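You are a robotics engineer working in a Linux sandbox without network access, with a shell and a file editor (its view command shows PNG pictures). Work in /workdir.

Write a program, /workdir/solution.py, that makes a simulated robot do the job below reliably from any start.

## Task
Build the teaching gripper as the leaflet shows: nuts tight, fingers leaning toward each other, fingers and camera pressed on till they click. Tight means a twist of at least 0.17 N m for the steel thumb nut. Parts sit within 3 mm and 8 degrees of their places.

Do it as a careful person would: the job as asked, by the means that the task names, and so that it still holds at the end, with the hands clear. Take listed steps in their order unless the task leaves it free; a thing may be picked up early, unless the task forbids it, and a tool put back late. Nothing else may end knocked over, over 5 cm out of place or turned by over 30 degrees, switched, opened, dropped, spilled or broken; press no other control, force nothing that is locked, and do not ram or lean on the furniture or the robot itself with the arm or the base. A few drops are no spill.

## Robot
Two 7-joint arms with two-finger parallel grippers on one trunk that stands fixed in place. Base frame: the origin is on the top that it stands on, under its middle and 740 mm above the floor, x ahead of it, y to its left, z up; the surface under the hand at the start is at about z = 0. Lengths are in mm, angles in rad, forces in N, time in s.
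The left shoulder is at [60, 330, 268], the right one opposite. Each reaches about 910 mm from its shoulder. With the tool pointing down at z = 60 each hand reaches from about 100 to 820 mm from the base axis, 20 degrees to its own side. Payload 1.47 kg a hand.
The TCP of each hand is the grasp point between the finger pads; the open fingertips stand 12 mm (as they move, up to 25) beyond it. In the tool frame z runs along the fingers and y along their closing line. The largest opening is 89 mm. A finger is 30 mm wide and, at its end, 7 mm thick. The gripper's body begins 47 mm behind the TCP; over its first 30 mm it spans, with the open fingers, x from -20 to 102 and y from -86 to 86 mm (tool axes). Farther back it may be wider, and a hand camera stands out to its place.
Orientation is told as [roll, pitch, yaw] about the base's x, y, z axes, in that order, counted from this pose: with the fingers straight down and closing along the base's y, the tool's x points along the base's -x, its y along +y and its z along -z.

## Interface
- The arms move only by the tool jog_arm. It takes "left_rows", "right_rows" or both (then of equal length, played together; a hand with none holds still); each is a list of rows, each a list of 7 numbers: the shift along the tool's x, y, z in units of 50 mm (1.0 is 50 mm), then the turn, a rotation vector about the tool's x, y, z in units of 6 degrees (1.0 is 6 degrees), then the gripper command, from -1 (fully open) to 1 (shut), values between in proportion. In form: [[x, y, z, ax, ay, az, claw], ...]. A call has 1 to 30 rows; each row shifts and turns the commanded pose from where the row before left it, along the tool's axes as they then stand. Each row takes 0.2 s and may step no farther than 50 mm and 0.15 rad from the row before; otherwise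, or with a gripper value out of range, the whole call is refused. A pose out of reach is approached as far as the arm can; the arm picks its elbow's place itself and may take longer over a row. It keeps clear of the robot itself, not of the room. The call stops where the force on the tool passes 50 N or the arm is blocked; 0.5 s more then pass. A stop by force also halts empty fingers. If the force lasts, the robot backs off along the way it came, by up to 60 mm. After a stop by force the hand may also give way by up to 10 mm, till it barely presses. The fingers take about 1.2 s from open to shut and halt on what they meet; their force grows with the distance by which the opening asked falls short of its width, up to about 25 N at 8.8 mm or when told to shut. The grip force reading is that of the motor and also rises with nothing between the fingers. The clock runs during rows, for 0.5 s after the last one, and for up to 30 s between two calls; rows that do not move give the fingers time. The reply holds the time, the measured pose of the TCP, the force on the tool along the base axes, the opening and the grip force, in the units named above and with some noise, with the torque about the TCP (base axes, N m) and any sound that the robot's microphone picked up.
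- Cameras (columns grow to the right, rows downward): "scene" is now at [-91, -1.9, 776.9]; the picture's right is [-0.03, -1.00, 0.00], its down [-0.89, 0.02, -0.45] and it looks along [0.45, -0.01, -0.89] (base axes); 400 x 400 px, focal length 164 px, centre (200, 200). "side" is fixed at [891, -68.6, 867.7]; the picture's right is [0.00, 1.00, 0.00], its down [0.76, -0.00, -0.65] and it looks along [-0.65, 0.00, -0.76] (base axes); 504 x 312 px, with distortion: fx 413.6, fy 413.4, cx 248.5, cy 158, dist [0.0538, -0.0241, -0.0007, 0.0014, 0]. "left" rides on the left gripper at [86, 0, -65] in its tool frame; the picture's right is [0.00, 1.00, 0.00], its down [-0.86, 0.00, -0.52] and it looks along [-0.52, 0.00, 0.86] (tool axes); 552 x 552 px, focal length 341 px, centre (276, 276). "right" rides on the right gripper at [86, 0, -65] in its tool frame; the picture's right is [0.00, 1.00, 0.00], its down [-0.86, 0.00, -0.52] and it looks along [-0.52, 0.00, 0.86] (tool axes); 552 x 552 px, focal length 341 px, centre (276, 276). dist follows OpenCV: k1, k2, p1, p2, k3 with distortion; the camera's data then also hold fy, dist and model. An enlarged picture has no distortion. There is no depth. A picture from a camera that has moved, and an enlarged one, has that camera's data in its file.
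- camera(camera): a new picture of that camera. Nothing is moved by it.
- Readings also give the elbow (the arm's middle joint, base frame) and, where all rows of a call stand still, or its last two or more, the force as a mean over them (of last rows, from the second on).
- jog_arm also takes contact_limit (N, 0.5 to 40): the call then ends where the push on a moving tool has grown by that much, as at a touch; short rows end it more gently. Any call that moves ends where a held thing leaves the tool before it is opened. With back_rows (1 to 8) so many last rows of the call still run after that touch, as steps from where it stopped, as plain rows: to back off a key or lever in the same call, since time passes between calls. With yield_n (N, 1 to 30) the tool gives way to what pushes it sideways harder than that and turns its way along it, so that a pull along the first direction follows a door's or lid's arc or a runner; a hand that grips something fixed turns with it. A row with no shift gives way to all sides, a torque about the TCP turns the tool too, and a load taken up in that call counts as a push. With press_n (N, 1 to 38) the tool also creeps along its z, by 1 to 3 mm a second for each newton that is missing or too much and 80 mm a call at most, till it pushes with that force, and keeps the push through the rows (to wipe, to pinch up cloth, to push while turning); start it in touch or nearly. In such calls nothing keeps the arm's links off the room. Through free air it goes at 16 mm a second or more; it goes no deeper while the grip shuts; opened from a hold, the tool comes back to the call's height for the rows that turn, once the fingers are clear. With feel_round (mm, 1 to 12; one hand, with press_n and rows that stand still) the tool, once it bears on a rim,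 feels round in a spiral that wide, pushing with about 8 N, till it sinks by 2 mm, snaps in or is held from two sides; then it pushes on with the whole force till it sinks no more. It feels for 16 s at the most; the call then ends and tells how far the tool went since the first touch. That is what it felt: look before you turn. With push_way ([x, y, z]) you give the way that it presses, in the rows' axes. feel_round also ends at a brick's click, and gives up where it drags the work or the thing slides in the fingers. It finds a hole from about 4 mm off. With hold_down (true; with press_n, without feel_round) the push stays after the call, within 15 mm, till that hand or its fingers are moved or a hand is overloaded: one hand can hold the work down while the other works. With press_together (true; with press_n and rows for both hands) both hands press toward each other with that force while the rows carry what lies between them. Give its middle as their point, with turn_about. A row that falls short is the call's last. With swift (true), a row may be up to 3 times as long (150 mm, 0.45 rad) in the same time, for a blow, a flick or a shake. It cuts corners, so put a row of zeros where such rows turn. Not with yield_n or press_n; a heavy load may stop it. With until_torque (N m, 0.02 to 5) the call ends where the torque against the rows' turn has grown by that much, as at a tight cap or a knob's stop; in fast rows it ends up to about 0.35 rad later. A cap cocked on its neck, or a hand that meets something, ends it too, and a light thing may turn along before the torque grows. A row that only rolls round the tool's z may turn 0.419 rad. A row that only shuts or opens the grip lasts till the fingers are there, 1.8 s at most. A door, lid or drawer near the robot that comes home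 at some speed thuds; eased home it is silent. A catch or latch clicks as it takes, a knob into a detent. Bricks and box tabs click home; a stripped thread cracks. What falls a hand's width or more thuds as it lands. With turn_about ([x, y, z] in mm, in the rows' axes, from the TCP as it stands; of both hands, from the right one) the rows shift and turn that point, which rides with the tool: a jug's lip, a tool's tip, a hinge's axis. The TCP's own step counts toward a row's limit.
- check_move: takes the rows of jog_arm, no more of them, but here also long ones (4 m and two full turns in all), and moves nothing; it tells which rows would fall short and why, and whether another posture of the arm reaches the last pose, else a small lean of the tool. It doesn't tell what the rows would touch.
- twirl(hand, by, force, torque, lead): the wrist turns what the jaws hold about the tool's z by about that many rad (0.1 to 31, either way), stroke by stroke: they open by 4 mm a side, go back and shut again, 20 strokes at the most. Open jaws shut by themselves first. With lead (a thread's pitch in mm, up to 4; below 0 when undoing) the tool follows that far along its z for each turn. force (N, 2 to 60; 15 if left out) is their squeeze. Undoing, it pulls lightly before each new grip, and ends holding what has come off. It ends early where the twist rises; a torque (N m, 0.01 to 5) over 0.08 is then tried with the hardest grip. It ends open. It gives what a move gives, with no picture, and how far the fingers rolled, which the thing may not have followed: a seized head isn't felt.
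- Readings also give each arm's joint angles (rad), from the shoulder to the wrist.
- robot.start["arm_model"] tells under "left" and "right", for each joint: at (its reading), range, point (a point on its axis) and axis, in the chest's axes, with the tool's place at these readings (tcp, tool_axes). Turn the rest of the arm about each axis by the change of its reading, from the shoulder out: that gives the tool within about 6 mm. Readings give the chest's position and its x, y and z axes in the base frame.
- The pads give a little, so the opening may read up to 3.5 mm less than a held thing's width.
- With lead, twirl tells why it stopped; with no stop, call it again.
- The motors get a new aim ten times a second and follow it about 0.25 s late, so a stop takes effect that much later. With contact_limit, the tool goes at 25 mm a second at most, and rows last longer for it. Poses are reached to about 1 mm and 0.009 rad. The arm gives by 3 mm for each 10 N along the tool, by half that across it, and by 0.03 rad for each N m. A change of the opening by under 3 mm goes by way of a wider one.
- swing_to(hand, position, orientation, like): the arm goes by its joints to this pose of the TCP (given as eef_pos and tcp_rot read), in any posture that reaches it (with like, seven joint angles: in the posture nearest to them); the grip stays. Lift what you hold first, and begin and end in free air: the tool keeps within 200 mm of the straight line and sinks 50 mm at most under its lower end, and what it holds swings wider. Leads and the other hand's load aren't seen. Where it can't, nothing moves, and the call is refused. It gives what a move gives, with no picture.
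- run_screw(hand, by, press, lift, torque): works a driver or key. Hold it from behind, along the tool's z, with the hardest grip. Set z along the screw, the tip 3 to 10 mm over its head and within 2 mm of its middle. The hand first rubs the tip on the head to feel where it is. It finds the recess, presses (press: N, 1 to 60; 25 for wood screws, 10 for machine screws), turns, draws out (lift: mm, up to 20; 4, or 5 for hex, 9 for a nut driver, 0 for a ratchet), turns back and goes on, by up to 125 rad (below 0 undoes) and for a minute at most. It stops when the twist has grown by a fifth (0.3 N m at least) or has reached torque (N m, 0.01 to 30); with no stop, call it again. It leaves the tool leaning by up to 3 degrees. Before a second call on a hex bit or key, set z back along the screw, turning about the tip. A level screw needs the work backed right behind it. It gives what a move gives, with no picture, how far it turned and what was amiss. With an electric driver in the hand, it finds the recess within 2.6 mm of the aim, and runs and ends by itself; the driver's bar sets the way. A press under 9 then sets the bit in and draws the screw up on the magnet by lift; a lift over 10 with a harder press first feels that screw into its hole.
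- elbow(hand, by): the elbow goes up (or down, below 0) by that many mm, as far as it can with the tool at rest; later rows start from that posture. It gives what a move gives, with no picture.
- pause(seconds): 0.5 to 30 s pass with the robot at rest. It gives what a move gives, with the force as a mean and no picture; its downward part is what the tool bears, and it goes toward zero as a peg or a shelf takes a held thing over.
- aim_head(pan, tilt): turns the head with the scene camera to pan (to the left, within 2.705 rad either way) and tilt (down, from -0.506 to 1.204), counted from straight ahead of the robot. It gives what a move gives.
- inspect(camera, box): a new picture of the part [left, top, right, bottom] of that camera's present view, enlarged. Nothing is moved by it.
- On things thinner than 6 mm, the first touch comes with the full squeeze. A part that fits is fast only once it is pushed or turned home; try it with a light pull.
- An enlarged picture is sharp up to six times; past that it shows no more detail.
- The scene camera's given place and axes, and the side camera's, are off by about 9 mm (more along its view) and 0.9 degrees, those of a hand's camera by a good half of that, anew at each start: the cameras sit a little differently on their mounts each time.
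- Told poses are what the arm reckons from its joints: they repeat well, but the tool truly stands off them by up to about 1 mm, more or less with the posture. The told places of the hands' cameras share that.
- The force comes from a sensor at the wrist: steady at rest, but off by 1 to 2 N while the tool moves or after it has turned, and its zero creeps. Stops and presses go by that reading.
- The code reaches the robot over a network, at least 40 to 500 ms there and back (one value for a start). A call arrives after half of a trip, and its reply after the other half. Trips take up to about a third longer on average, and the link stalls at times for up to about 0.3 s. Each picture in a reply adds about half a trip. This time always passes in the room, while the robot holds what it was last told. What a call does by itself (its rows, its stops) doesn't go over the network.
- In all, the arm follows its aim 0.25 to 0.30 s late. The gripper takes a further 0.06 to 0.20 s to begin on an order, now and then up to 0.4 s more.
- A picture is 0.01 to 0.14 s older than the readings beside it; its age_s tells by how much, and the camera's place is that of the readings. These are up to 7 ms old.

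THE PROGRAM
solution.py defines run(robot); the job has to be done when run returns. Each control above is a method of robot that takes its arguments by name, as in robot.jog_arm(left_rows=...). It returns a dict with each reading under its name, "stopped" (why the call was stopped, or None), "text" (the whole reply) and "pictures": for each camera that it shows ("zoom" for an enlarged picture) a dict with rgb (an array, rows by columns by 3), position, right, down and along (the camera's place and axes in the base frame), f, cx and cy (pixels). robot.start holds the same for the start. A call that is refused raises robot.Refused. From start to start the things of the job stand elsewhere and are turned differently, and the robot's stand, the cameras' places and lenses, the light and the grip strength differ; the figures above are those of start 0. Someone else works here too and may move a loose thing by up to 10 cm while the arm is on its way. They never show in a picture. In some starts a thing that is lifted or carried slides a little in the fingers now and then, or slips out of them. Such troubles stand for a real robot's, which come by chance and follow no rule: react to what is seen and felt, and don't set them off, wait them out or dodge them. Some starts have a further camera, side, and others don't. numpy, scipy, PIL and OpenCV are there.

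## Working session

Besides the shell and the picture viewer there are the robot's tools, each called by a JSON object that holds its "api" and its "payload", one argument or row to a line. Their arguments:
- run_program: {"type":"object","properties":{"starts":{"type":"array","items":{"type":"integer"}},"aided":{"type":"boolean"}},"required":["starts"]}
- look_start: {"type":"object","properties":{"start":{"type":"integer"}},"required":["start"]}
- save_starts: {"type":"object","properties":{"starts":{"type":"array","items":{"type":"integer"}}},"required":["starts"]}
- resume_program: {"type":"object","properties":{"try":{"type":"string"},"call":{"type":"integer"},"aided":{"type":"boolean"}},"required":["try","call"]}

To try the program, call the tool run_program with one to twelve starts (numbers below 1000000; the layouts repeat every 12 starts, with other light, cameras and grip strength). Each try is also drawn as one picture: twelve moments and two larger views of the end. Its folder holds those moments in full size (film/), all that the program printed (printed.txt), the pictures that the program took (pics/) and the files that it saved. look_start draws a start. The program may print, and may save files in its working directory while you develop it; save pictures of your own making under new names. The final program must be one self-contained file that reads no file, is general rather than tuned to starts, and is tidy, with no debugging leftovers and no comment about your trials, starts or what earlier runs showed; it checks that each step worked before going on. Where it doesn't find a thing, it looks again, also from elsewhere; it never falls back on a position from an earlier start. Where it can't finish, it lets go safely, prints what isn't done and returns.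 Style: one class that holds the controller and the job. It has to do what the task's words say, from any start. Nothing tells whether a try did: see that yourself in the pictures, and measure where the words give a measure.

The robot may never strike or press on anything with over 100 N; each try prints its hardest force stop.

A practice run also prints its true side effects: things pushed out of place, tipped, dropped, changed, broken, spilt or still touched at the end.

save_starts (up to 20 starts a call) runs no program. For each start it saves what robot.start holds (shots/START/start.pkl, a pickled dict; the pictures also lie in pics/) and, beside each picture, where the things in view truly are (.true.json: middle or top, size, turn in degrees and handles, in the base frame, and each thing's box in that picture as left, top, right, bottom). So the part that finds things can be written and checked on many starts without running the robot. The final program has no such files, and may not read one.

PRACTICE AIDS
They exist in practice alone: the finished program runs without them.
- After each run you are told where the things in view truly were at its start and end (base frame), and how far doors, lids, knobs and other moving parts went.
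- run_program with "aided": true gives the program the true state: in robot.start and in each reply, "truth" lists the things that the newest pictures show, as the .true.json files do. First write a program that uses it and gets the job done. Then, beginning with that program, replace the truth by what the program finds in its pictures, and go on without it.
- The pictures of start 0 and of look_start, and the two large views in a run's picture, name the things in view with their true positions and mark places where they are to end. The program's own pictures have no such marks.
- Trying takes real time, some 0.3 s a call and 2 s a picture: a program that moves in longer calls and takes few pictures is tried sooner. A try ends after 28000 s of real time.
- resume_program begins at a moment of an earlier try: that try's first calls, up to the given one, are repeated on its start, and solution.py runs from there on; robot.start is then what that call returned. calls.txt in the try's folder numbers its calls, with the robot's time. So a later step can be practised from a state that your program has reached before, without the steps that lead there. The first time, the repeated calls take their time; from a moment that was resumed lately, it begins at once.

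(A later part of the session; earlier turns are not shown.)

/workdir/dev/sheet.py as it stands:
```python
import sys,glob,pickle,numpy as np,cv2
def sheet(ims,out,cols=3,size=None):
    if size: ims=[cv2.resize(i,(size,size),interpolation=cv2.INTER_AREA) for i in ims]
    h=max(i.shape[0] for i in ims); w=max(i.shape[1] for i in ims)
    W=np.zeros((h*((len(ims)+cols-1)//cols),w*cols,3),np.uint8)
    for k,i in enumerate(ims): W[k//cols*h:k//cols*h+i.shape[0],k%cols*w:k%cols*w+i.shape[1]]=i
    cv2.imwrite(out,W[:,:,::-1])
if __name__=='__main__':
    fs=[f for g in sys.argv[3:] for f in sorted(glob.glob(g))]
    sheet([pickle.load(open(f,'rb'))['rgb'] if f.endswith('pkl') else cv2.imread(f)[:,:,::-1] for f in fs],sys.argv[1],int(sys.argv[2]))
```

```bash
cd /workdir; cat dev/p5_plan.py dev/p6_job.py; cat dev/lib.py
```

```text
# ---------------------------------------------------------------- planning grasps

# A grip is a pair of opposite faces: the turns of the hand that close on them, their distance,
# their middle, their half width and half height, and how much worse than the best grip it is.
Grip = namedtuple("Grip", "yaws width middle half cost")
Grasp = namedtuple("Grasp", "pose width opening cost")
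Plan = namedtuple("Plan", "cost hand grasp pick place")

ALONG_Y, ALONG_X = (0, np.pi), (np.pi / 2, -np.pi / 2)
GRIPS = {
    "pinion": [Grip((0,), 39.2, (0, 0, 6), (4.5, 4.5), 0)],
    "rack": [Grip(ALONG_Y, 16, (0, 0, 17), (8, 8), 0), Grip(ALONG_X, 16, (0, 0, 20), (8, 5), 0.6),
             Grip(ALONG_X, 18.9, (-24.55, 45, 6), (10, 4), 3)],
    "spacer": [Grip((0,), 16, (0, 0, 6.5), (1.5, 6.5), 0)],
    "cover": [Grip(ALONG_X[:1], 80, (0, 0, 2.5), (14, 2.5), 0)],
    "nut": [Grip((0,), 24.4, (0, 0, 10), (2, 5.5), 0)],
    "finger": [Grip(ALONG_X, 22, (0, 0, 12), (11, 7), 0), Grip(ALONG_X, 20, (0, 7, 36), (7, 12), 0.8)],
    "tip": [Grip(ALONG_Y[:1], 17, (0, 0, 14), (10, 9), 0), Grip(ALONG_X[:1], 23, (0, 0, 14), (8, 9), 0.2)],
    "camera": [Grip(ALONG_X[:1], 24, (0, 0, 12), (14, 9), 0), Grip(ALONG_Y[:1], 42, (0, 0, 12), (11, 9), 0.2)],
}
FAR = 30.0


def distance(bodies, points):
    """About how near the points come to the bodies, up to FAR; below zero inside them."""
    least = FAR
    for shape, T in bodies:
        local = apply(inverse(T), points)
        local = local[((local > shape.corners.min(0) - least) & (local < shape.corners.max(0) + least)).all(1)]
        for sides in shape.planes if len(local) else ():
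            least = min(least, (sides[:, :3] @ local.T + sides[:, 3:]).max(0).min())
        if least < 0:
            break
    return least


def lowest(shape, T):
    return apply(T, shape.corners)[:, 2].min() - shape.radii.max()


def skin_of(bodies, around=None, reach=0.0):
    points = np.vstack([apply(T, shape.skin) for shape, T in bodies])
    return points if around is None else points[np.linalg.norm(points[:, :2] - around[:2], axis=1) < reach + points[:, 2]]


def hand_clearance(T, opening, points):
    """The room that the hand leaves to the table and the points; its coarser parts need more."""
    jaws, links = hand_bodies(T, opening)
    floor = min(2 * lowest(*jaws) - 2, lowest(*links) - 4, lowest(HAND_CAMERA, T) - 4)
    if floor < 0:
        return floor
    return min(floor, distance([jaws], points), distance([links], points) - 2, distance([(HAND_CAMERA, T)], points) - 4)


@functools.lru_cache(maxsize=None)
def grasps_of(kind):
    """The ways to hold a part, best first, as poses of the hand in the part's frame."""
    grasps = []
    for grip in GRIPS[kind]:
        face = np.array(list(itertools.product(np.linspace(-1, 1, 7), [0], np.linspace(-1, 1, 9))))
        face *= grip.half[0], 0, grip.half[1]
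        for pitch, aside, depth in itertools.product(np.r_[-180:180:15, -22, 22], (0, 4, -4, 8, -8, 12, -12),
                                                     (1.5, 4, 7, 10)):
            T = pose(pitch=pitch * DEG) @ pose(aside, 0, -depth)
            x, _, z = apply(inverse(T), face).T
            share = ((np.abs(x) < 14.1) & (z > 1.9)).mean()
            cost = grip.cost + 3 * (1 - share) ** 2 + 0.06 * abs(aside) + 0.03 * (10 - depth)
            grasps += [Grasp(pose(*grip.middle, yaw) @ T @ pose(z=fingertip(grip.width)), grip.width,
                             min(grip.width + slack, WIDEST), cost + extra)
                       for yaw in grip.yaws for slack, extra in ((10, 0), (5, 0.7)) if share > 0.3]
    return sorted(grasps, key=lambda grasp: grasp.cost)


def symmetries(kind):
    step = PARTS[kind].symmetry or 15 * DEG
    return np.array([pose(yaw=a) for a in np.arange(0, 2 * np.pi - 1e-3, step)])


def best_hold(arm, kind, grasp, stances, bodies, points, limit):
    """The cheapest of the part's poses to hold it at with this grasp: the cost, below the limit, and the hand's pose."""
    best = np.inf, None
    holds = stances @ grasp.pose
    fitting = (holds[:, 2, 2] > np.cos(62 * DEG)) & (np.abs(holds[:, 2, 1]) < 0.45)
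    for stance, T in zip(stances[fitting], holds[fitting]):
        cost = 1.5 * tilt_of(T) + 3 * abs(T[2, 1])
        if cost >= limit:
            continue
        room = hand_clearance(T, grasp.opening, points)
        cost += 0.2 * max(5 - room, 0) ** 2 + 0.02 * max(15 - room, 0)
        if room < 0.6 or cost >= limit or distance(hand_bodies(T, grasp.width)[:1], points) < 0.6:
            continue
        cost += best_posture(arm, T)[1]
        if cost < limit:
            cost += 2 * share_hidden((SHAPES[kind], stance), apply(T, [-86, 0, 100]), bodies)
        if cost < limit:
            limit, best = cost, (cost, T)
    return best


def plan_move(arms, kind, start, goals, bodies, limit=14.0):
    """The cheapest way for one of the arms to take a part from its pose to one of the goals, or None."""
    starts = start @ symmetries(kind)
    goals = np.vstack([goal @ symmetries(kind) for goal in goals])
    near_start, near_goal = (skin_of(bodies, T[0, :3, 3], 110) for T in (starts, goals))
    plan = None
    for grasp, (hand, arm) in itertools.product(grasps_of(kind), arms.items()):
        cost = grasp.cost + np.linalg.norm(start[:2, 3] - arm.points[0, :2]) / 400
        if cost >= limit:
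            continue
        pick_cost, pick = best_hold(arm, kind, grasp, starts, bodies, near_start, limit - cost)
        if pick is None or distance(hand_bodies(grasp.pose, grasp.opening), SHAPES[kind].skin) < 1:
            continue
        place_cost, place = best_hold(arm, kind, grasp, goals, bodies, near_goal, limit - cost - pick_cost)
        if place is not None:
            plan = Plan(cost + pick_cost + place_cost, hand, grasp, pick, place)
            limit = plan.cost - 0.5
    return plan


def way_out(body, T, width, points):
    """The level shift that frees a grasped part from under or beside other things before it is lifted."""
    shape, stance = body
    back = T[:3, 2]

    def room(shift):
        slide = [pose(*(shift * share + 2 * UP)) for share in (0.3, 0.6, 1)]
        lift = [pose(*(shift + 2 * UP + back * height)) for height in range(0, 61, 5)]
        return min([distance([(shape, step @ stance)], points) for step in lift]
                   + [distance([(shape, step @ stance)], points) + 2 for step in slide]
                   + [hand_clearance(step @ T, width, points) + 2 for step in slide])

    best = np.zeros(3)
    for length in (4, 8, 14, 22, 35):
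        if room(best) > 2.5:
            break
        best = max([best, *circle(length, 0, count=12)], key=room)
    return best


# ---------------------------------------------------------------- the job

Thing = namedtuple("Thing", "kind pose")

# A step puts a part at a seat, given in the frame of the base or of an earlier step's part;
# entry is how high above the seat the part first meets its support.
Step = namedtuple("Step", "name kind support seat entry")
STEPS = [
    Step("pinion", "pinion", "base", pose(), 12.5),
    Step("rack 1", "rack", "base", pose(y=-50), 12),
    Step("rack 2", "rack", "base", pose(y=50, yaw=np.pi), 12),
    *[Step(f"spacer {n}", "spacer", "base", pose(x, y), 30.3) for n, (x, y) in enumerate(STUDS, 1)],
    Step("cover", "cover", "base", pose(z=13), 27),
    *[Step(f"nut {n}", "nut", "base", pose(x, y, 18), 12.3) for n, (x, y) in enumerate(STUDS, 1)],
    *[Step(f"finger {n}", "finger", f"rack {n}", pose(z=25), 15) for n in (1, 2)],
    *[Step(f"tip {n}", "tip", f"finger {n}", pose(0, 13, 50), 18) for n in (1, 2)],
    Step("camera", "camera", "base", pose(72.1), 8),
]
SIDES = {"left": 1, "right": -1}


def camera_pose(picture):
    T = pose(*picture["position"])
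    T[:3, :3] = Rotation.from_matrix(np.c_[picture["right"], picture["down"], picture["along"]]).as_matrix()
    return T


def body_of(thing):
    return SHAPES[thing.kind], thing.pose


def middle_of(thing):
    return apply(thing.pose, SHAPES[thing.kind].middle)


class Builder:
    """Controls the robot and builds the teaching gripper, with one hand at work at a time."""

    def __init__(self, robot):
        self.robot = robot
        self.state = dict(robot.start)
        chest = pose(*self.state["chest position"])
        chest[:3, :3] = np.transpose(self.state["chest axes"])
        self.arms = {hand: make_arm(self.state["arm_model"][hand], chest) for hand in SIDES}
        self.mounts = {hand: inverse(self.told(hand)) @ camera_pose(self.state["pictures"][hand]) for hand in SIDES}
        self.mounts["scene"] = np.eye(4)
        self.lenses = dict(self.state["pictures"])
        self.hand = "left"
        self.aim = self.told()
        self.claws = dict.fromkeys(SIDES, -1.0)
        self.furniture = [(POLE, pose())] + [(COLUMN, pose(*arm.points[0, :2])) for arm in self.arms.values()]
        self.bases = {}     # the base's pose as each arm reckons it
        self.built = {}     # the parts in their seats, by step, in the base's frame
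        self.loose = []
        self.held = None    # the part in the working hand, in that hand's frame

    # ------------------------------------------------------------ what is where

    def told(self, hand=None):
        hand = hand or self.hand
        roll, pitch, yaw = self.state[f"{hand}_tcp_rot"]
        return pose(*self.state[f"{hand}_eef_pos"], yaw, pitch, roll)

    def opening(self):
        return self.state[f"{self.hand}_opening"]

    def joints(self):
        return np.array(self.state[f"{self.hand}_joint angles"])

    def assembly(self):
        if not self.bases:
            return {}
        base = self.bases[self.hand]
        return {"base": Thing("base", base), **{name: Thing(kind, base @ T) for name, (kind, T) in self.built.items()}}

    def bodies(self, but=None):
        """All that stands about, but for one loose thing or one named part of the assembly."""
        things = [thing for name, thing in self.assembly().items() if name != but]
        return self.furniture + [body_of(thing) for thing in things + self.loose if thing is not but]

    def own_bodies(self):
        T = self.told()
        return hand_bodies(T, self.opening()) + ([(SHAPES[self.held.kind], T @ self.held.pose)] if self.held else [])

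    def seat(self, step):
        return self.assembly()[step.support].pose @ step.seat

    # ------------------------------------------------------------ moving

    def call(self, control, **arguments):
        reply = getattr(self.robot, control)(**arguments)
        self.state.update(reply)
        return reply

    def play(self, rows, **options):
        rows = [[*map(float, row), self.claws[self.hand]] for row in rows]
        return self.call("jog_arm", **{f"{self.hand}_rows": rows}, **options)

    def jog(self, *goals, step=20.0, **options):
        """Moves the hand in straight lines through the goals; tells whether nothing stopped it."""
        rows, T = [], self.aim
        for goal in goals:
            move = difference(goal, T)
            count = int(max(np.linalg.norm(move[:3]) / step, np.linalg.norm(move[3:]) / 0.1)) + 1
            for _ in range(count):
                axes = (T @ DOWN)[:3, :3]
                rows.append(np.r_[move[:3] @ axes / 50, move[3:] @ axes / (6 * DEG)] / count)
                T = nudged(T, move / count)
        rows.append(np.zeros(6))
        for first in range(0, len(rows), 30):
            if self.play(rows[first:first + 30], **options)["stopped"]:
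                self.aim = self.told()
                return False
        self.aim = T
        return True

    def settle(self, goal):
        """Brings the hand exactly to the goal, from above, since the joints do not follow very small steps."""
        aim = goal
        self.jog(aim, step=6)
        for _ in range(3):
            error = difference(goal, self.told())
            if np.linalg.norm(error[:2]) < 0.25 and np.linalg.norm(error[3:]) < 0.005:
                break
            aim = nudged(aim, error)
            self.jog(raised(aim, 4), aim, step=4)

    def set_opening(self, opening):
        self.claws[self.hand] = float(np.clip(1 - 2 * opening / WIDEST, -1, 1))
        return self.play(np.zeros((3, 6)))

    def path_is_clear(self, first, last, points):
        """Whether the hand and its load keep clear while the joints go straight from one posture to another."""
        path = hand_poses(self.arms[self.hand], np.linspace(first, last, 3 + int(14 * np.abs(last - first).max())))
        for T in path:
            near = points[points[:, 2] > T[2, 3] - 150]
            room = hand_clearance(T, self.opening(), near)
            if self.held:
                load = SHAPES[self.held.kind], T @ self.held.pose
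                room = min(room, lowest(*load), distance([load], near))
            if room < 14:
                return False
        return True

    def swing(self, goal, posture):
        try:
            reply = self.call("swing_to", hand=self.hand, position=goal[:3, 3].tolist(), like=posture.tolist(),
                              orientation=Rotation.from_matrix(goal[:3, :3]).as_euler("xyz").tolist())
        except self.robot.Refused:
            return False
        self.aim = self.told() if reply["stopped"] else goal
        return not reply["stopped"]

    def travel(self, goal, toward=None):
        """Takes the hand over all obstacles to the goal, in a posture that suits the pose it goes toward next."""
        arm, points = self.arms[self.hand], skin_of(self.bodies())
        wanted = best_posture(arm, goal if toward is None else toward)[0]
        low = min(self.aim[2, 3], goal[2, 3])
        for height in np.arange(low, max(low + 1, 420), 20) if wanted is not None else ():
            start, end = (raised(T, max(height - T[2, 3], 0)) for T in (self.aim, goal))
            first, last = best_posture(arm, start, self.joints())[0], best_posture(arm, end, wanted)[0]
            if first is None or last is None or not self.path_is_clear(first, last, points):
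                continue
            if start[2, 3] > self.aim[2, 3] + 1 and not self.jog(start):
                return False
            if self.swing(end, last):
                if end[2, 3] > goal[2, 3] + 1 and not self.jog(goal):
                    return False
                return np.linalg.norm(difference(goal, self.told())[:3]) < 6
        return False

    def park(self):
        shoulder, side = self.arms[self.hand].points[0], SIDES[self.hand]
        rest = pose(shoulder[0] + 110, shoulder[1] + 330 * side, 330, 130 * DEG * side)
        return np.linalg.norm(rest[:3, 3] - self.aim[:3, 3]) < 20 or self.travel(rest)

    def use(self, hand):
        if hand != self.hand:
            self.park()
            self.hand = hand
            self.aim = self.told()

    # ------------------------------------------------------------ looking

    def look(self, camera=None, at=None, size=0.0):
        """A view from the head's or the working hand's camera: all of it, or a field of this size about a point."""
< truncated lines 326-365 >
...bases[hand][:2, 3], PLATE_HEIGHT, yaw_of(self.bases[hand]))
        solve = functools.partial(fit_mount, sightings, self.mounts[hand], [6, 0.012], rough, [50, 50, 1, 0.002, 0.002, 1])
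        for yaw, pitch in ((200, 21), (110, 0), (20, 21), (65, 30), (155, 10), (245, 10)):
            if len(shots) == 3:
                break
            if not self.travel(self.looking_at(self.bases[hand][:3, 3], 240, SIDES[hand] * yaw * DEG, pitch * DEG)):
                continue
            view = self.look()
            poses = [self.bases[hand] @ pose(z=z, yaw=a * DEG) for a in range(-4, 5, 2) for z in range(-12, 13, 6)]
            fit = best_fit("base", view, poses, 70, [10, 10, 10, 0.03, 0.03, 0.05], self.own_bodies())
            if fit.score > 0.62:
                sightings.append(sighting(self.told(), view, fit, [0.2, 0.0015], True))
                shots.append((self.told(), view))
                self.mounts[hand], self.bases[hand] = solve()
        if len(shots) < 2:
            return None
        for T, view in shots:
            view = view._replace(camera=T @ self.mounts[hand])
            fit = fit_pose(jaws_shape(round(self.opening(), 1)), T, [view], [1, 1, 1.5, 0.003, 0.003, 0.003], 1.5,
                           hand_bodies(T, WIDEST)[1:])
            if fit.score > 0.5:
                sightings.append(sighting(T, view, fit, [0.1, 0.003], False))
        self.mounts[hand], self.bases[hand] = solve()
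        return [(view._replace(camera=T @ self.mounts[hand]), hand_bodies(T, WIDEST)) for T, view in shots]

    def prepare(self):
        """Clears the head's view, finds the base and the leaflet, measures the cameras and finds the parts."""
        self.use("right")
        self.park()
        self.call("aim_head", pan=0.0, tilt=1.1)
        self.lenses["scene"] = self.robot.camera(camera="scene")["pictures"]["scene"]
        view, fit = self.find_base()
        if fit is None:
            return False
        self.bases = dict.fromkeys(SIDES, pose(*fit.pose[:2, 3], PLATE_HEIGHT, yaw_of(fit.pose)))
        self.furniture.append((SHAPES["leaflet"], self.find_leaflet(view).pose))
        shots = []
        for hand in ("right", "left"):
            self.use(hand)
            taken = self.calibrate()
            if taken is None:
                return False
            shots += taken
            if hand == "right":
                self.mounts["scene"] = fit_mount([sighting(view.camera, view, fit, [1, 0.002], True)], np.eye(4),
                                                 [12, 0.016], self.bases[hand], np.repeat([0.1, 0.001], 3))[0]
                view = view._replace(camera=view.camera @ self.mounts["scene"])
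                self.furniture[-1] = SHAPES["leaflet"], self.find_leaflet(view).pose
                self.survey()
        for view, jaws in shots[::2]:
            self.review(view, jaws)
        return True

    def survey(self):
        """Looks over the whole table with the head camera."""
        self.park()
        for x, y in itertools.product((190, 430), (260, 0, -260)):
            self.review(self.look("scene", np.array([x, y, 0]), 380), [])

    def review(self, view, jaws, doubted=None):
        """Brings the loose things up to date with a view: moves, drops and adds them."""
        fixed = self.furniture + [body_of(thing) for thing in self.assembly().values()] + jaws
        shoulders = [(SHOULDER, pose(*arm.points[0, :2])) for arm in self.arms.values()]
        kept, eye = [], view.camera[:3, 3]
        for thing in self.loose:
            fit = fit_pose(*body_of(thing), [view], RESTING, 3, self.bodies(but=thing) + jaws)
            plain = (fit.seen > 0.7 and unit(eye - middle_of(thing))[2] > 0.65
                     and share_hidden(body_of(thing), eye, shoulders) < 0.1)
            if not plain and thing is not doubted:
                kept.append(thing)
            elif convincing(thing.kind, fit) and thing is not doubted:
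                kept.append(Thing(thing.kind, fit.pose))
        kinds = {step.kind for step in STEPS if step.name not in self.built}
        found = find_parts(view, {kind: upright_stances(kind) for kind in kinds}, fixed + list(map(body_of, kept)))
        self.loose = kept + [Thing(kind, fit.pose) for kind, fit in found]

    def nearest(self, kind, point, reach=np.inf):
        things = [thing for thing in self.loose if thing.kind == kind and np.linalg.norm(middle_of(thing) - point) < reach]
        return min(things, key=lambda thing: np.linalg.norm(middle_of(thing) - point), default=None)

    def viewpoints(self, thing, toward):
        """Poses of the working hand from which its camera sees a thing well, best first."""
        arm, bodies = self.arms[self.hand], self.bodies(but=thing)
        points, wanted = skin_of(bodies, middle_of(thing), 200), best_posture(arm, toward)[0]
        options = []
        for turn, pitch in itertools.product(range(0, 360, 30), (-10, 5, 20)):
            T = self.looking_at(middle_of(thing), 200 + radius_of(SHAPES[thing.kind]), yaw_of(toward) + turn * DEG,
                                pitch * DEG)
            q, cost = best_posture(arm, T)
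            if q is not None and hand_clearance(T, WIDEST, points) > 15:
                unseen = share_hidden(body_of(thing), (T @ self.mounts[self.hand])[:3, 3], bodies)
                options.append((cost + 15 * unseen + 0.5 * np.abs(q - wanted).max() + 0.02 * abs(pitch - 5), T))
        return [T for _, T in sorted(options, key=lambda option: option[0])]

    def search(self, kind):
        """Looks for a kind of part from the head and then from one place after another with the hands."""
        self.survey()
        x, y = self.bases[self.hand][:2, 3]
        for hand, side in SIDES.items():
            for target, yaw, pitch in (((190, 350 * side), 180, -10), ((x + 60, y + 70 * side), 200, 5),
                                       ((230, 150 * side), 110, 21), ((420, 250 * side), 60, 21),
                                       ((330, 480 * side), 150, 21)):
                if any(thing.kind == kind for thing in self.loose):
                    return True
                self.use(hand)
                if self.travel(self.looking_at(np.r_[target, 0], 330, side * yaw * DEG, pitch * DEG)):
                    self.review(self.look(), self.own_bodies())
        return any(thing.kind == kind for thing in self.loose)

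    # ------------------------------------------------------------ taking parts

    def free_spot(self, thing, hand):
        """The nearest place on the table with room all round for this thing and the hand."""
        points = thinned(skin_of(self.bodies(but=thing))[:, :2], 8)
        spots = np.array(list(itertools.product(range(150, 481, 15), range(-480, 481, 15))), float)
        reach = np.linalg.norm(spots - self.arms[hand].points[0, :2], axis=1)
        spots = spots[(reach > 290) & (reach < 560)]
        room = np.array([np.linalg.norm(points - spot, axis=1).min() for spot in spots])
        shortage = np.maximum(radius_of(SHAPES[thing.kind]) + 55 - room, 0)
        return spots[(np.linalg.norm(spots - middle_of(thing)[:2], axis=1) + 12 * shortage).argmin()]

    def plan(self, thing, step, hands):
        """How to take a thing to its seat, or else to a free spot first; and whether it goes to its seat."""
        bodies = self.bodies(but=thing)
        plan = plan_move({hand: self.arms[hand] for hand in hands}, *thing, [self.seat(step)], bodies)
        if plan:
            return plan, True
        for hand in hands:
            x, y, _ = SHAPES[thing.kind].middle
            goals = [pose(*self.free_spot(thing, hand), 0, a * DEG) @ pose(-x, -y) for a in range(0, 360, 45)]
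            plan = plan_move({hand: self.arms[hand]}, *thing, goals, bodies, plan.cost if plan else 20) or plan
        return plan, False

    def fetch(self, step):
        """Picks up a part for this step; gives the plan by which it is held, or None if it must be tried again."""
        things = [thing for thing in self.loose if thing.kind == step.kind]
        thing = max(things, key=lambda thing: distance([body_of(thing)], skin_of(self.bodies(but=thing))))
        plan, _ = self.plan(thing, step, SIDES)
        if plan is None:
            self.loose = [other for other in self.loose if other is not thing]
            return None
        self.use(plan.hand)
        if not any(self.travel(T) for T in self.viewpoints(thing, plan.pick)[:4]):
            return None
        if self.opening() < plan.grasp.opening - 3:
            self.set_opening(plan.grasp.opening)
        wide = self.look()
        self.review(wide, self.own_bodies(), doubted=thing)
        thing = self.nearest(step.kind, middle_of(thing), 40)
        if thing is None:
            return None
        plan, direct = self.plan(thing, step, [self.hand])
        if plan is None or not self.pick(thing, plan, wide):
            return None
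        if direct:
            return plan
        self.set_down(plan.place)
        return None

    def pick(self, thing, plan, wide):
        shape, bodies, grasp = SHAPES[thing.kind], self.bodies(but=thing), plan.grasp
        in_hand = inverse(plan.pick) @ thing.pose
        back = pose(z=max(55, apply(in_hand, shape.corners)[:, 2].max() + 45))
        if not self.travel(plan.pick @ back, plan.pick):
            return False
        if abs(self.opening() - grasp.opening) > 1:
            self.set_opening(grasp.opening)
        close = self.look(at=middle_of(thing), size=2 * radius_of(shape) + 50)
        check = fit_pose(shape, thing.pose, [close], RESTING, 2, bodies + self.own_bodies())
        self.loose = [other for other in self.loose if other is not thing]
        if check.seen > 0.4 and check.score < PARTS[thing.kind].score - 0.15:
            return False
        stance = fit_pose(shape, thing.pose, [close, wide], RESTING, 1, bodies + self.own_bodies()).pose
        goal = nudged(stance @ inverse(in_hand), difference(self.aim, self.told()))
        if not (self.jog(goal @ pose(z=back[2, 3] - 15)) and self.jog(goal, step=5, contact_limit=8)):
            self.jog(goal @ back)
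            return False
        self.set_opening(0)
        if abs(self.opening() + 1 - grasp.width) > 4:
            self.set_opening(grasp.opening)
            self.jog(goal @ back)
            return False
        self.held = Thing(thing.kind, pose(y=in_hand[1, 3]) @ np.diag([1, 0, 1, 1]) @ inverse(self.told()) @ stance)
        self.held.pose[:3, :3] = in_hand[:3, :3]
        shift = way_out((shape, stance), goal, grasp.width, skin_of(bodies, stance[:3, 3], 130))
        free = pose(*(shift + 2 * UP)) @ goal
        if shift.any():
            self.jog(raised(goal, 2), free, step=5)
        self.jog(free @ pose(z=60), step=12)
        return self.still_holds(grasp)

    def still_holds(self, grasp):
        if abs(self.opening() + 1 - grasp.width) > 4:
            self.held = None
        return self.held is not None

    def let_go(self, slack=8):
        self.held = None
        self.set_opening(self.opening() + slack)
        self.jog(self.aim @ pose(z=75), step=15)

    def set_down(self, T):
        """Stands the held part on the table, with the hand at about this pose."""
        if self.travel(raised(T, 40), T):
            self.jog(raised(T, 8))
            self.jog(raised(T, -4), step=1.5, contact_limit=3)
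        self.loose.append(Thing(self.held.kind, T @ self.held.pose))
        self.let_go()

    # ------------------------------------------------------------ fitting parts

    def measure_held(self):
        """Measures how the part sits in the jaws; tells whether it shows there."""
        kind, expected = self.held
        shape = SHAPES[kind]
        view = self.look(at=apply(self.told() @ expected, shape.middle), size=2 * radius_of(shape) + 16)
        view, jaws = view._replace(camera=self.mounts[self.hand]), hand_bodies(np.eye(4), self.opening())
        fit = fit_pose(shape, expected, [view], [0.7, 0.3, 0.4, 0.005, 0.02, 0.01], 1.5, jaws)
        self.held = Thing(kind, fit.pose)
        return fit.score > 0.3

    def measure_support(self, step):
        """The pose of the step's seat as the working hand sees it from where it stands."""
        support = self.assembly()[step.support]
        on_base = step.support == "base"
        view = self.look(at=self.seat(step)[:3, 3], size=max(110, 3 * radius_of(SHAPES[step.kind])) if on_base else 70)
        spread = [0.6, 0.6, 0.4, 0.002, 0.002, 0.002] if on_base else [0.8, 1.5, 0.4, 0.005, 0.005, 0.01]
        fit = fit_pose(*body_of(support), [view], spread, 1.5, self.bodies(but=step.support) + self.own_bodies())
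        return (fit.pose if fit.score > 0.3 else support.pose) @ step.seat

    def place(self, step, plan):
        """Brings the held part over its seat, lines it up by sight and fits it."""
        turn = inverse(self.seat(step)) @ plan.place @ inverse(plan.pick)
        turn = min(symmetries(step.kind), key=lambda S: np.linalg.norm(
            difference(self.seat(step) @ S @ inverse(self.held.pose), plan.place)[3:]))
        if not (self.travel(raised(plan.place, step.entry + 18), plan.place) and self.still_holds(plan.grasp)):
            return False
        self.measure_held()
        seat = self.measure_support(step)
        goal = seat @ turn @ inverse(self.held.pose)
        self.settle(raised(goal, step.entry + 3))
        return self.insert(step, goal, plan)


import glob,pickle,sys,os
os.environ["OMP_NUM_THREADS"]="1"; os.environ["OPENBLAS_NUM_THREADS"]="1"
for _f in sorted(glob.glob('/workdir/dev/p[0-9]_*.py')): exec(compile(open(_f).read(),_f,'exec'))
sys.path.insert(0,'/workdir/dev')
from sheet import sheet
np.set_printoptions(precision=3,suppress=True,linewidth=200)
NOM=np.eye(4); NOM[:3,:3]=np.array([[0,1,0],[-.8557,0,-.5175],[-.5175,0,.8557]]).T; NOM[:3,:3]=Rotation.from_matrix(NOM[:3,:3]).as_matrix(); NOM[:3,3]=86,0,-65
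def load(g): return [pickle.load(open(f,'rb')) for f in sorted(glob.glob('/workdir/runs/'+g))]
def toolT(d,key='tool'):
    T=np.eye(4); T[:3,3],T[:3,:3]=d[key]; return T
def camT(d):
    T=np.eye(4); T[:3,3]=d['position']; T[:3,:3]=Rotation.from_matrix(np.c_[d['right'],d['down'],d['along']]).as_matrix(); return T
def draw(view,items,others=(),k=1):
    im=cv2.resize(view.rgb,None,fx=k,fy=k,interpolation=cv2.INTER_CUBIC)
    for sh,T in items:
        p,t,rim,_=visible_edges(sh,T,view,others)
        for (u,v),r in zip((project(view,apply(T,p))+.5)*k-.5,rim):
            cv2.circle(im,(int(round(u)),int(round(v))),1 if k>1 or view.f>700 else 0,(0,255,0) if r else (255,0,255),-1)
    return im
def tri(views,pix):
    A=np.zeros((3,3)); b=np.zeros(3)
    for v,p in zip(views,pix):
        d=unit(v.camera[:3,:3]@np.r_[(np.array(p)-v.centre)/v.f,1]); M=np.eye(3)-np.outer(d,d); A+=M; b+=M@v.camera[:3,3]
    X=np.linalg.solve(A,b); return X
def show(T): return np.r_[T[:3,3],Rotation.from_matrix(T[:3,:3]).as_euler('xyz')/DEG].round(2)
```

```bash
cd /workdir; sed -n 183,232p dev/p6_job.py; cat dev/sheet.py; cat dev/t_col.py; cat dev/t_cal.py | head -50; ls start0 start0/pics shots | head -40; ls runs/008_start0 | head -50
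```

```text
    # ------------------------------------------------------------ looking

    def look(self, camera=None, at=None, size=0.0):
        """A view from the head's or the working hand's camera: all of it, or a field of this size about a point."""
        camera = camera or self.hand
        lens = self.lenses[camera]
        T = (camera_pose(lens) if camera == "scene" else self.told()) @ self.mounts[camera]
        if at is None:
            return make_view(self.robot.camera(camera=camera)["pictures"][camera], T)
        local, side = apply(inverse(T), at), len(lens["rgb"])
        width = int(np.clip(size * lens["f"] / local[2], side / 6, side))
        corner = np.array([lens["cx"], lens["cy"]]) + lens["f"] * local[:2] / local[2] - width / 2
        left, top = (int(value) for value in np.clip(corner, 0, side - width))
        reply = self.robot.inspect(camera=camera, box=[left, top, left + width, top + width])
        return make_view(reply["pictures"]["zoom"], T)

    def looking_at(self, point, reach, yaw, pitch):
        """The hand's pose that has the point this far before its camera, clear above the jaws in the picture."""
        T = pose(yaw=yaw, pitch=pitch)
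        T[:3, 3] = point - apply(T @ self.mounts[self.hand], reach * unit(np.array([0, -0.18, 1])))
        return T

    def find_base(self):
        """The head camera's view that shows the base, and the base's fit in it."""
        for x, y in ((450, 30), (300, 0), (350, 250), (350, -250)):
            view = self.look("scene", np.array([x, y, 50]), 780)
            poses = [pose(x - 60, y, PLATE_HEIGHT, a * DEG) for a in range(-180, 180, 4)]
            fit = best_fit("base", view, poses, 110, [20, 20, 20, 0.005, 0.005, 0.1])
            if fit.score > 0.6:
                return view, fit
        return None, None

    def find_leaflet(self, view):
        poses = [pose(x, y, 0, a * DEG) for a in range(-24, 25, 3) for x in range(400, 601, 66)
                 for y in range(-240, 241, 80)]
        rough = best_fit("leaflet", view, poses, 30, [30, 30, 2, 0.001, 0.005, 0.1]).pose
        fits = [fit_pose(SHAPES["leaflet"], rough @ pose(x, yaw=a * DEG), [view], [30, 30, 2, 0.001, 0.005, 0.1], 3)
                for x in (-12, -6, 0, 6) for a in (-1, 0, 1)]
        return max(fits, key=lambda fit: fit.score)

    def calibrate(self):
        """Measures the working hand's camera mount and the base's pose; gives the views used, or None."""
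        hand, sightings, shots = self.hand, [], []
        rough = pose(*self.bases[hand][:2, 3], PLATE_HEIGHT, yaw_of(self.bases[hand]))
        solve = functools.partial(fit_mount, sightings, self.mounts[hand], [6, 0.012], rough, [50, 50, 1, 0.002, 0.002, 1])
        for yaw, pitch in ((200, 21), (110, 0), (20, 21), (65, 30), (155, 10), (245, 10)):
            if len(shots) == 3:
                break
            if not self.travel(self.looking_at(self.bases[hand][:3, 3], 240, SIDES[hand] * yaw * DEG, pitch * DEG)):
                continue
import sys,glob,pickle,numpy as np,cv2
def sheet(ims,out,cols=3,size=None):
    if size: ims=[cv2.resize(i,(size,size),interpolation=cv2.INTER_AREA) for i in ims]
    h=max(i.shape[0] for i in ims); w=max(i.shape[1] for i in ims)
    W=np.zeros((h*((len(ims)+cols-1)//cols),w*cols,3),np.uint8)
    for k,i in enumerate(ims): W[k//cols*h:k//cols*h+i.shape[0],k%cols*w:k%cols*w+i.shape[1]]=i
    cv2.imwrite(out,W[:,:,::-1])
if __name__=='__main__':
    fs=[f for g in sys.argv[3:] for f in sorted(glob.glob(g))]
    sheet([pickle.load(open(f,'rb'))['rgb'] if f.endswith('pkl') else cv2.imread(f)[:,:,::-1] for f in fs],sys.argv[1],int(sys.argv[2]))
from lib import *
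C=pickle.load(open('cal.pkl','rb'))
NAMES={'brass pinion':'pinion','spacer':'spacer','toothed rack':'rack','gripper finger':'finger','slotted cover':'cover','rubber tip':'tip','steel thumb nut':'nut','wrist camera':'camera'}
def true_things(truth):
    out=[]
    for t in truth:
        if t['name'] in NAMES:
            k=NAMES[t['name']]; m=SHAPES[k].middle
            out.append((k,pose(*t['centre'][:2],t['foot_top_z'][0],(t['yaw']+(0 if k=='camera' else 90))*DEG+(90*DEG if k=='camera' else 0))@pose(-m[0],-m[1])))
    return out
COL=make_shape([drum(66,0,12,16),drum(58,12,170,16),drum(125,170,350,16)],spacing=5)
POLE=make_shape([drum(52,0,60,16),box(-40,30,-30,30,60,600)],spacing=5)
def views(s):
    for d in load(f'00[78]_start{s}/shot_*.pkl'):
        if d['name'] in('full','jaws'): continue
        v=make_view(d,camT(d)@C[s]['scene'] if d['cam']=='scene' else d['T']@C[s][d['cam']][0])
        fixed=[(SHAPES['base'],C[s]['left'][1]),(SHAPES['leaflet'],C[s]['leaflet']),(COL,pose(60,330)),(COL,pose(60,-330)),(POLE,pose())]
        if d['cam']!='scene': fixed+=[(jaws_shape(89),d['T']),(links_shape(89),d['T'])]
        yield d,v,fixed
if __name__=='__main__':
    R={}
    for s in range(12):
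        for d,v,fixed in views(s):
            g=np.stack(np.meshgrid(*[np.arange(4,v.rgb.shape[0],8)]*2),-1).reshape(-1,2); P=on_level(v,g,0.)
            free=~hidden(P,v.camera[:3,3],fixed,2)&(P[:,0]>0)&(P[:,0]<700)&(abs(P[:,1])<650)
            wood=np.median(v.rgb[g[free,1],g[free,0]],0)
            for k,T in true_things(C[s]['truth']):
                if visible_edges(SHAPES[k],T,v,fixed)[3]<.9: continue
                f=fit_pose(SHAPES[k],T,[v],[5,5,.5,.002,.002,.1],3,fixed)
                pts=SHAPES[k].skin; pts=pts[~hidden(apply(f.pose,pts),v.camera[:3,3],[(SHAPES[k],f.pose)],-.5)]
                c=np.log((sample(v.rgb,project(v,apply(f.pose,pts)))+5.)/(wood+5))
                c=np.c_[c[:,1],c[:,0]-c[:,1],c[:,2]-c[:,1]]
                R.setdefault(k,[]).append([*np.median(c,0),f.score,np.linalg.norm(f.pose[:2,3]-T[:2,3])])
    for k,r in R.items(): print(k,len(r)); print(np.percentile(r,[0,3,50,97,100],axis=0).T.round(2).tolist())
from lib import *
import time
def medium(D):
    d=dict(D[0]); v=make_view(d,camT(d)); u,w=project(v,np.array([480,50,50.])); k=d['f']*.42
    z=200/k; f=d['f']*z; cx=(d['cx']-(u-k))*z; cy=(d['cy']-(w-k))*z; im=np.zeros((800,800,3),np.uint8)
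    for e in D[:7]:
        a=2*f/e['f']; cv2.warpAffine(e['rgb'],np.array([[a,0,2*cx-.5-a*(e['cx']-.5)],[0,a,2*cy-.5-a*(e['cy']-.5)]]),(800,800),im,borderMode=cv2.BORDER_TRANSPARENT)
    d.update(rgb=cv2.resize(im,(400,400),interpolation=cv2.INTER_AREA),f=f,cx=cx,cy=cy); return d
out={}; ims=[]
for s in range(12):
    D=load(f'00[78]_start{s}/shot_*.pkl'); t=time.time()
    truth={(t['name'],tuple(t.get('centre',t.get('top')))):t for d in D for t in (d['truth'] or [])}
    dm=medium(D); vm=make_view(dm,camT(dm))
    f=best_fit('base',vm,[pose(370,0,45,a*DEG) for a in range(-180,180,4)],100,[20,20,20,.005,.005,.1])
    out[s]={'truth':list(truth.values())}
    line=f'{s} scene {f.score:.2f} '
    for h in ('left','right'):
        mount=NOM.copy(); base=f.pose.copy(); base[2,3]=45; ds=[d for d in D if d['cam']==h and d['name']=='base']
        obs=[]; ss=[]; level=pose(*base[:3,3],yaw_of(base))
        for d in ds:
            v=make_view(d,d['T']@mount); own=[(jaws_shape(89),d['T']),(links_shape(89),d['T'])]
            g=best_fit('base',v,[base@pose(z=z,yaw=a*DEG) for a in range(-4,5,2) for z in range(-12,13,6)],70,[10,10,10,.03,.03,.05],own)
            obs.append(sighting(d['T'],v,g,[.2,.0015],True)); ss.append(g.score)
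            mount,base=fit_mount(obs,NOM,[6,.012],level,[50,50,1,.002,.002,1])
        for d in ds:
            v=make_view(d,d['T']@mount)
            g=fit_pose(jaws_shape(round(d['opening'],1)),d['T'],[v],[1,1,1.5,.003,.003,.003],1.5,[(links_shape(89),d['T'])])
            obs.append(sighting(d['T'],v,g,[.1,.003],False)); ss.append(g.score)
        mount,base=fit_mount(obs,NOM,[6,.012],level,[50,50,1,.002,.002,1])
        line+=f'{np.round(ss[:4],2)} {show(base)} '
        out[s][h]=(mount,base)
    m,_=fit_mount([sighting(vm.camera,vm,f,[1,.002],True)],np.eye(4),[12,.016],base,[.1,.1,.1,.001,.001,.001])
    out[s]['scene']=m
    vm=make_view(dm,camT(dm)@m)
    L=best_fit('leaflet',vm,[pose(x,y,0,a*DEG) for a in range(-24,25,2) for x in (430,480,530) for y in (-150,-75,0,75,150,225)],30,[30,30,2,.001,.005,.1],tries=6)
    out[s]['leaflet']=L.pose
    tl=[t for t in truth.values() if t['name']=='leaflet']
    print(line,'\n    leaf %.2f'%L.score,show(L.pose),apply(L.pose,SHAPES['leaflet'].middle),[(t['centre'],t['size'],t['yaw']) for t in tl],len(truth))
    ims.append(draw(vm,[(SHAPES['leaflet'],L.pose),(SHAPES['base'],base)]))
print(set(k[0] for k in truth))
pickle.dump(out,open('/workdir/dev/cal.pkl','wb')); sheet(ims,'/workdir/pics/a.png',4)
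shots:
0
1
10
11
2
3
4
5
6
7
8
9

start0:
pics

start0/pics:
000_left.json
000_left.png
000_right.json
000_right.png
000_scene.json
000_scene.png
000_side.json
000_side.png
calls.txt
film
film.png
pics
printed.txt
shot_000_scene_full.pkl
shot_001_scene_tile.pkl
shot_002_scene_tile.pkl
shot_003_scene_tile.pkl
shot_004_scene_tile.pkl
shot_005_scene_tile.pkl
shot_006_scene_tile.pkl
shot_007_left_base.pkl
shot_008_left_base.pkl
shot_009_left_base.pkl
shot_010_left_jaws.pkl
shot_011_left_jaws.pkl
shot_012_left_over.pkl
shot_013_left_over.pkl
shot_014_left_over.pkl
shot_015_right_base.pkl
shot_016_right_base.pkl
shot_017_right_base.pkl
shot_018_right_jaws.pkl
shot_019_right_jaws.pkl
shot_020_right_over.pkl
shot_021_right_over.pkl
shot_022_right_over.pkl
solution.py
start.pkl
```

View /workdir/start0/pics/000_side.png

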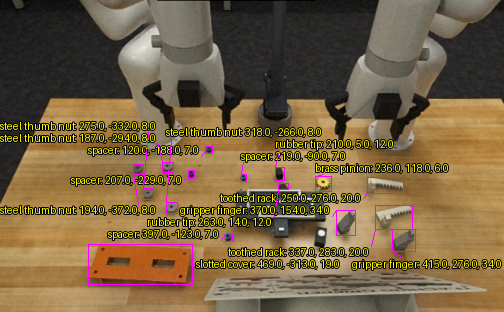

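```bash
cd /workdir; ls -la pics | head -40; ls runs/00[2-6]_start0 runs/00[2-6]_start0/pics | head -150
```

```text
total 22748
drwxr-xr-x 2 agent agent    4096 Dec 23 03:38 .
drwxr-xr-x 7 agent agent    4096 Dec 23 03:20 ..
-rw-r--r-- 1 agent agent 2683476 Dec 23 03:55 a.png
-rw-r--r-- 1 agent agent 2353231 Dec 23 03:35 b.png
-rw-r--r-- 1 agent agent 2235090 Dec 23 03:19 l1.png
-rw-r--r-- 1 agent agent 2250473 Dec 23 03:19 l2.png
-rw-r--r-- 1 agent agent  906692 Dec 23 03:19 l3.png
-rw-r--r-- 1 agent agent 3585073 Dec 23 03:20 lefts.png
-rw-r--r-- 1 agent agent 3451403 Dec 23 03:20 rights.png
-rw-r--r-- 1 agent agent 3038817 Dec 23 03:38 scenes.png
-rw-r--r-- 1 agent agent 2762123 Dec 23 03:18 sides.png
runs/002_start0:
base.png
calls.txt
film
film.png
finger.png
leaf0.png
leaf1.png
leaf10.png
leaf11.png
leaf12.png
leaf2.png
leaf3.png
leaf4.png
leaf5.png
leaf6.png
leaf7.png
leaf8.png
leaf9.png
pics
printed.txt
rack.png
solution.py

runs/002_start0/pics:
000_left.json
000_left.png
000_right.json
000_right.png
000_scene.json
000_scene.png
000_side.json
000_side.png
001_zoom.json
001_zoom.png
002_zoom.json
002_zoom.png
003_zoom.json
003_zoom.png
004_zoom.json
004_zoom.png
005_zoom.json
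005_zoom.png
006_zoom.json
006_zoom.png
007_zoom.json
007_zoom.png
008_zoom.json
008_zoom.png
009_zoom.json
009_zoom.png
010_zoom.json
010_zoom.png
011_zoom.json
011_zoom.png
012_zoom.json
012_zoom.png
013_zoom.json
013_zoom.png
014_zoom.json
014_zoom.png
016_zoom.json
016_zoom.png
017_zoom.json
017_zoom.png

runs/003_start0:
calls.txt
film
film.png
pics
printed.txt
shot_000_base.pkl
shot_001_basez.pkl
shot_002_base.pkl
shot_003_basez.pkl
shot_004_base.pkl
shot_005_basez.pkl
shot_006_base.pkl
shot_007_basez.pkl
shot_008_base.pkl
shot_009_basez.pkl
shot_010_base.pkl
shot_011_basez.pkl
solution.py

runs/003_start0/pics:
000_left.json
000_left.png
000_right.json
000_right.png
000_scene.json
000_scene.png
000_side.json
000_side.png
020_left.json
020_left.png
023_left.json
023_left.png
025_zoom.json
025_zoom.png
029_left.json
029_left.png
031_zoom.json
031_zoom.png
034_left.json
034_left.png
037_zoom.json
037_zoom.png
040_left.json
040_left.png
042_zoom.json
042_zoom.png
046_left.json
046_left.png
048_zoom.json
048_zoom.png
051_left.json
051_left.png
054_zoom.json
054_zoom.png

runs/004_start0:
calls.txt
film
film.png
pics
printed.txt
solution.py

runs/004_start0/pics:
000_left.json
000_left.png
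000_right.json
000_right.png
000_scene.json
000_scene.png
000_side.json
000_side.png
005_zoom.json
005_zoom.png
006_zoom.json
006_zoom.png
008_zoom.json
008_zoom.png
010_zoom.json
010_zoom.png
012_zoom.json
012_zoom.png
015_zoom.json
```

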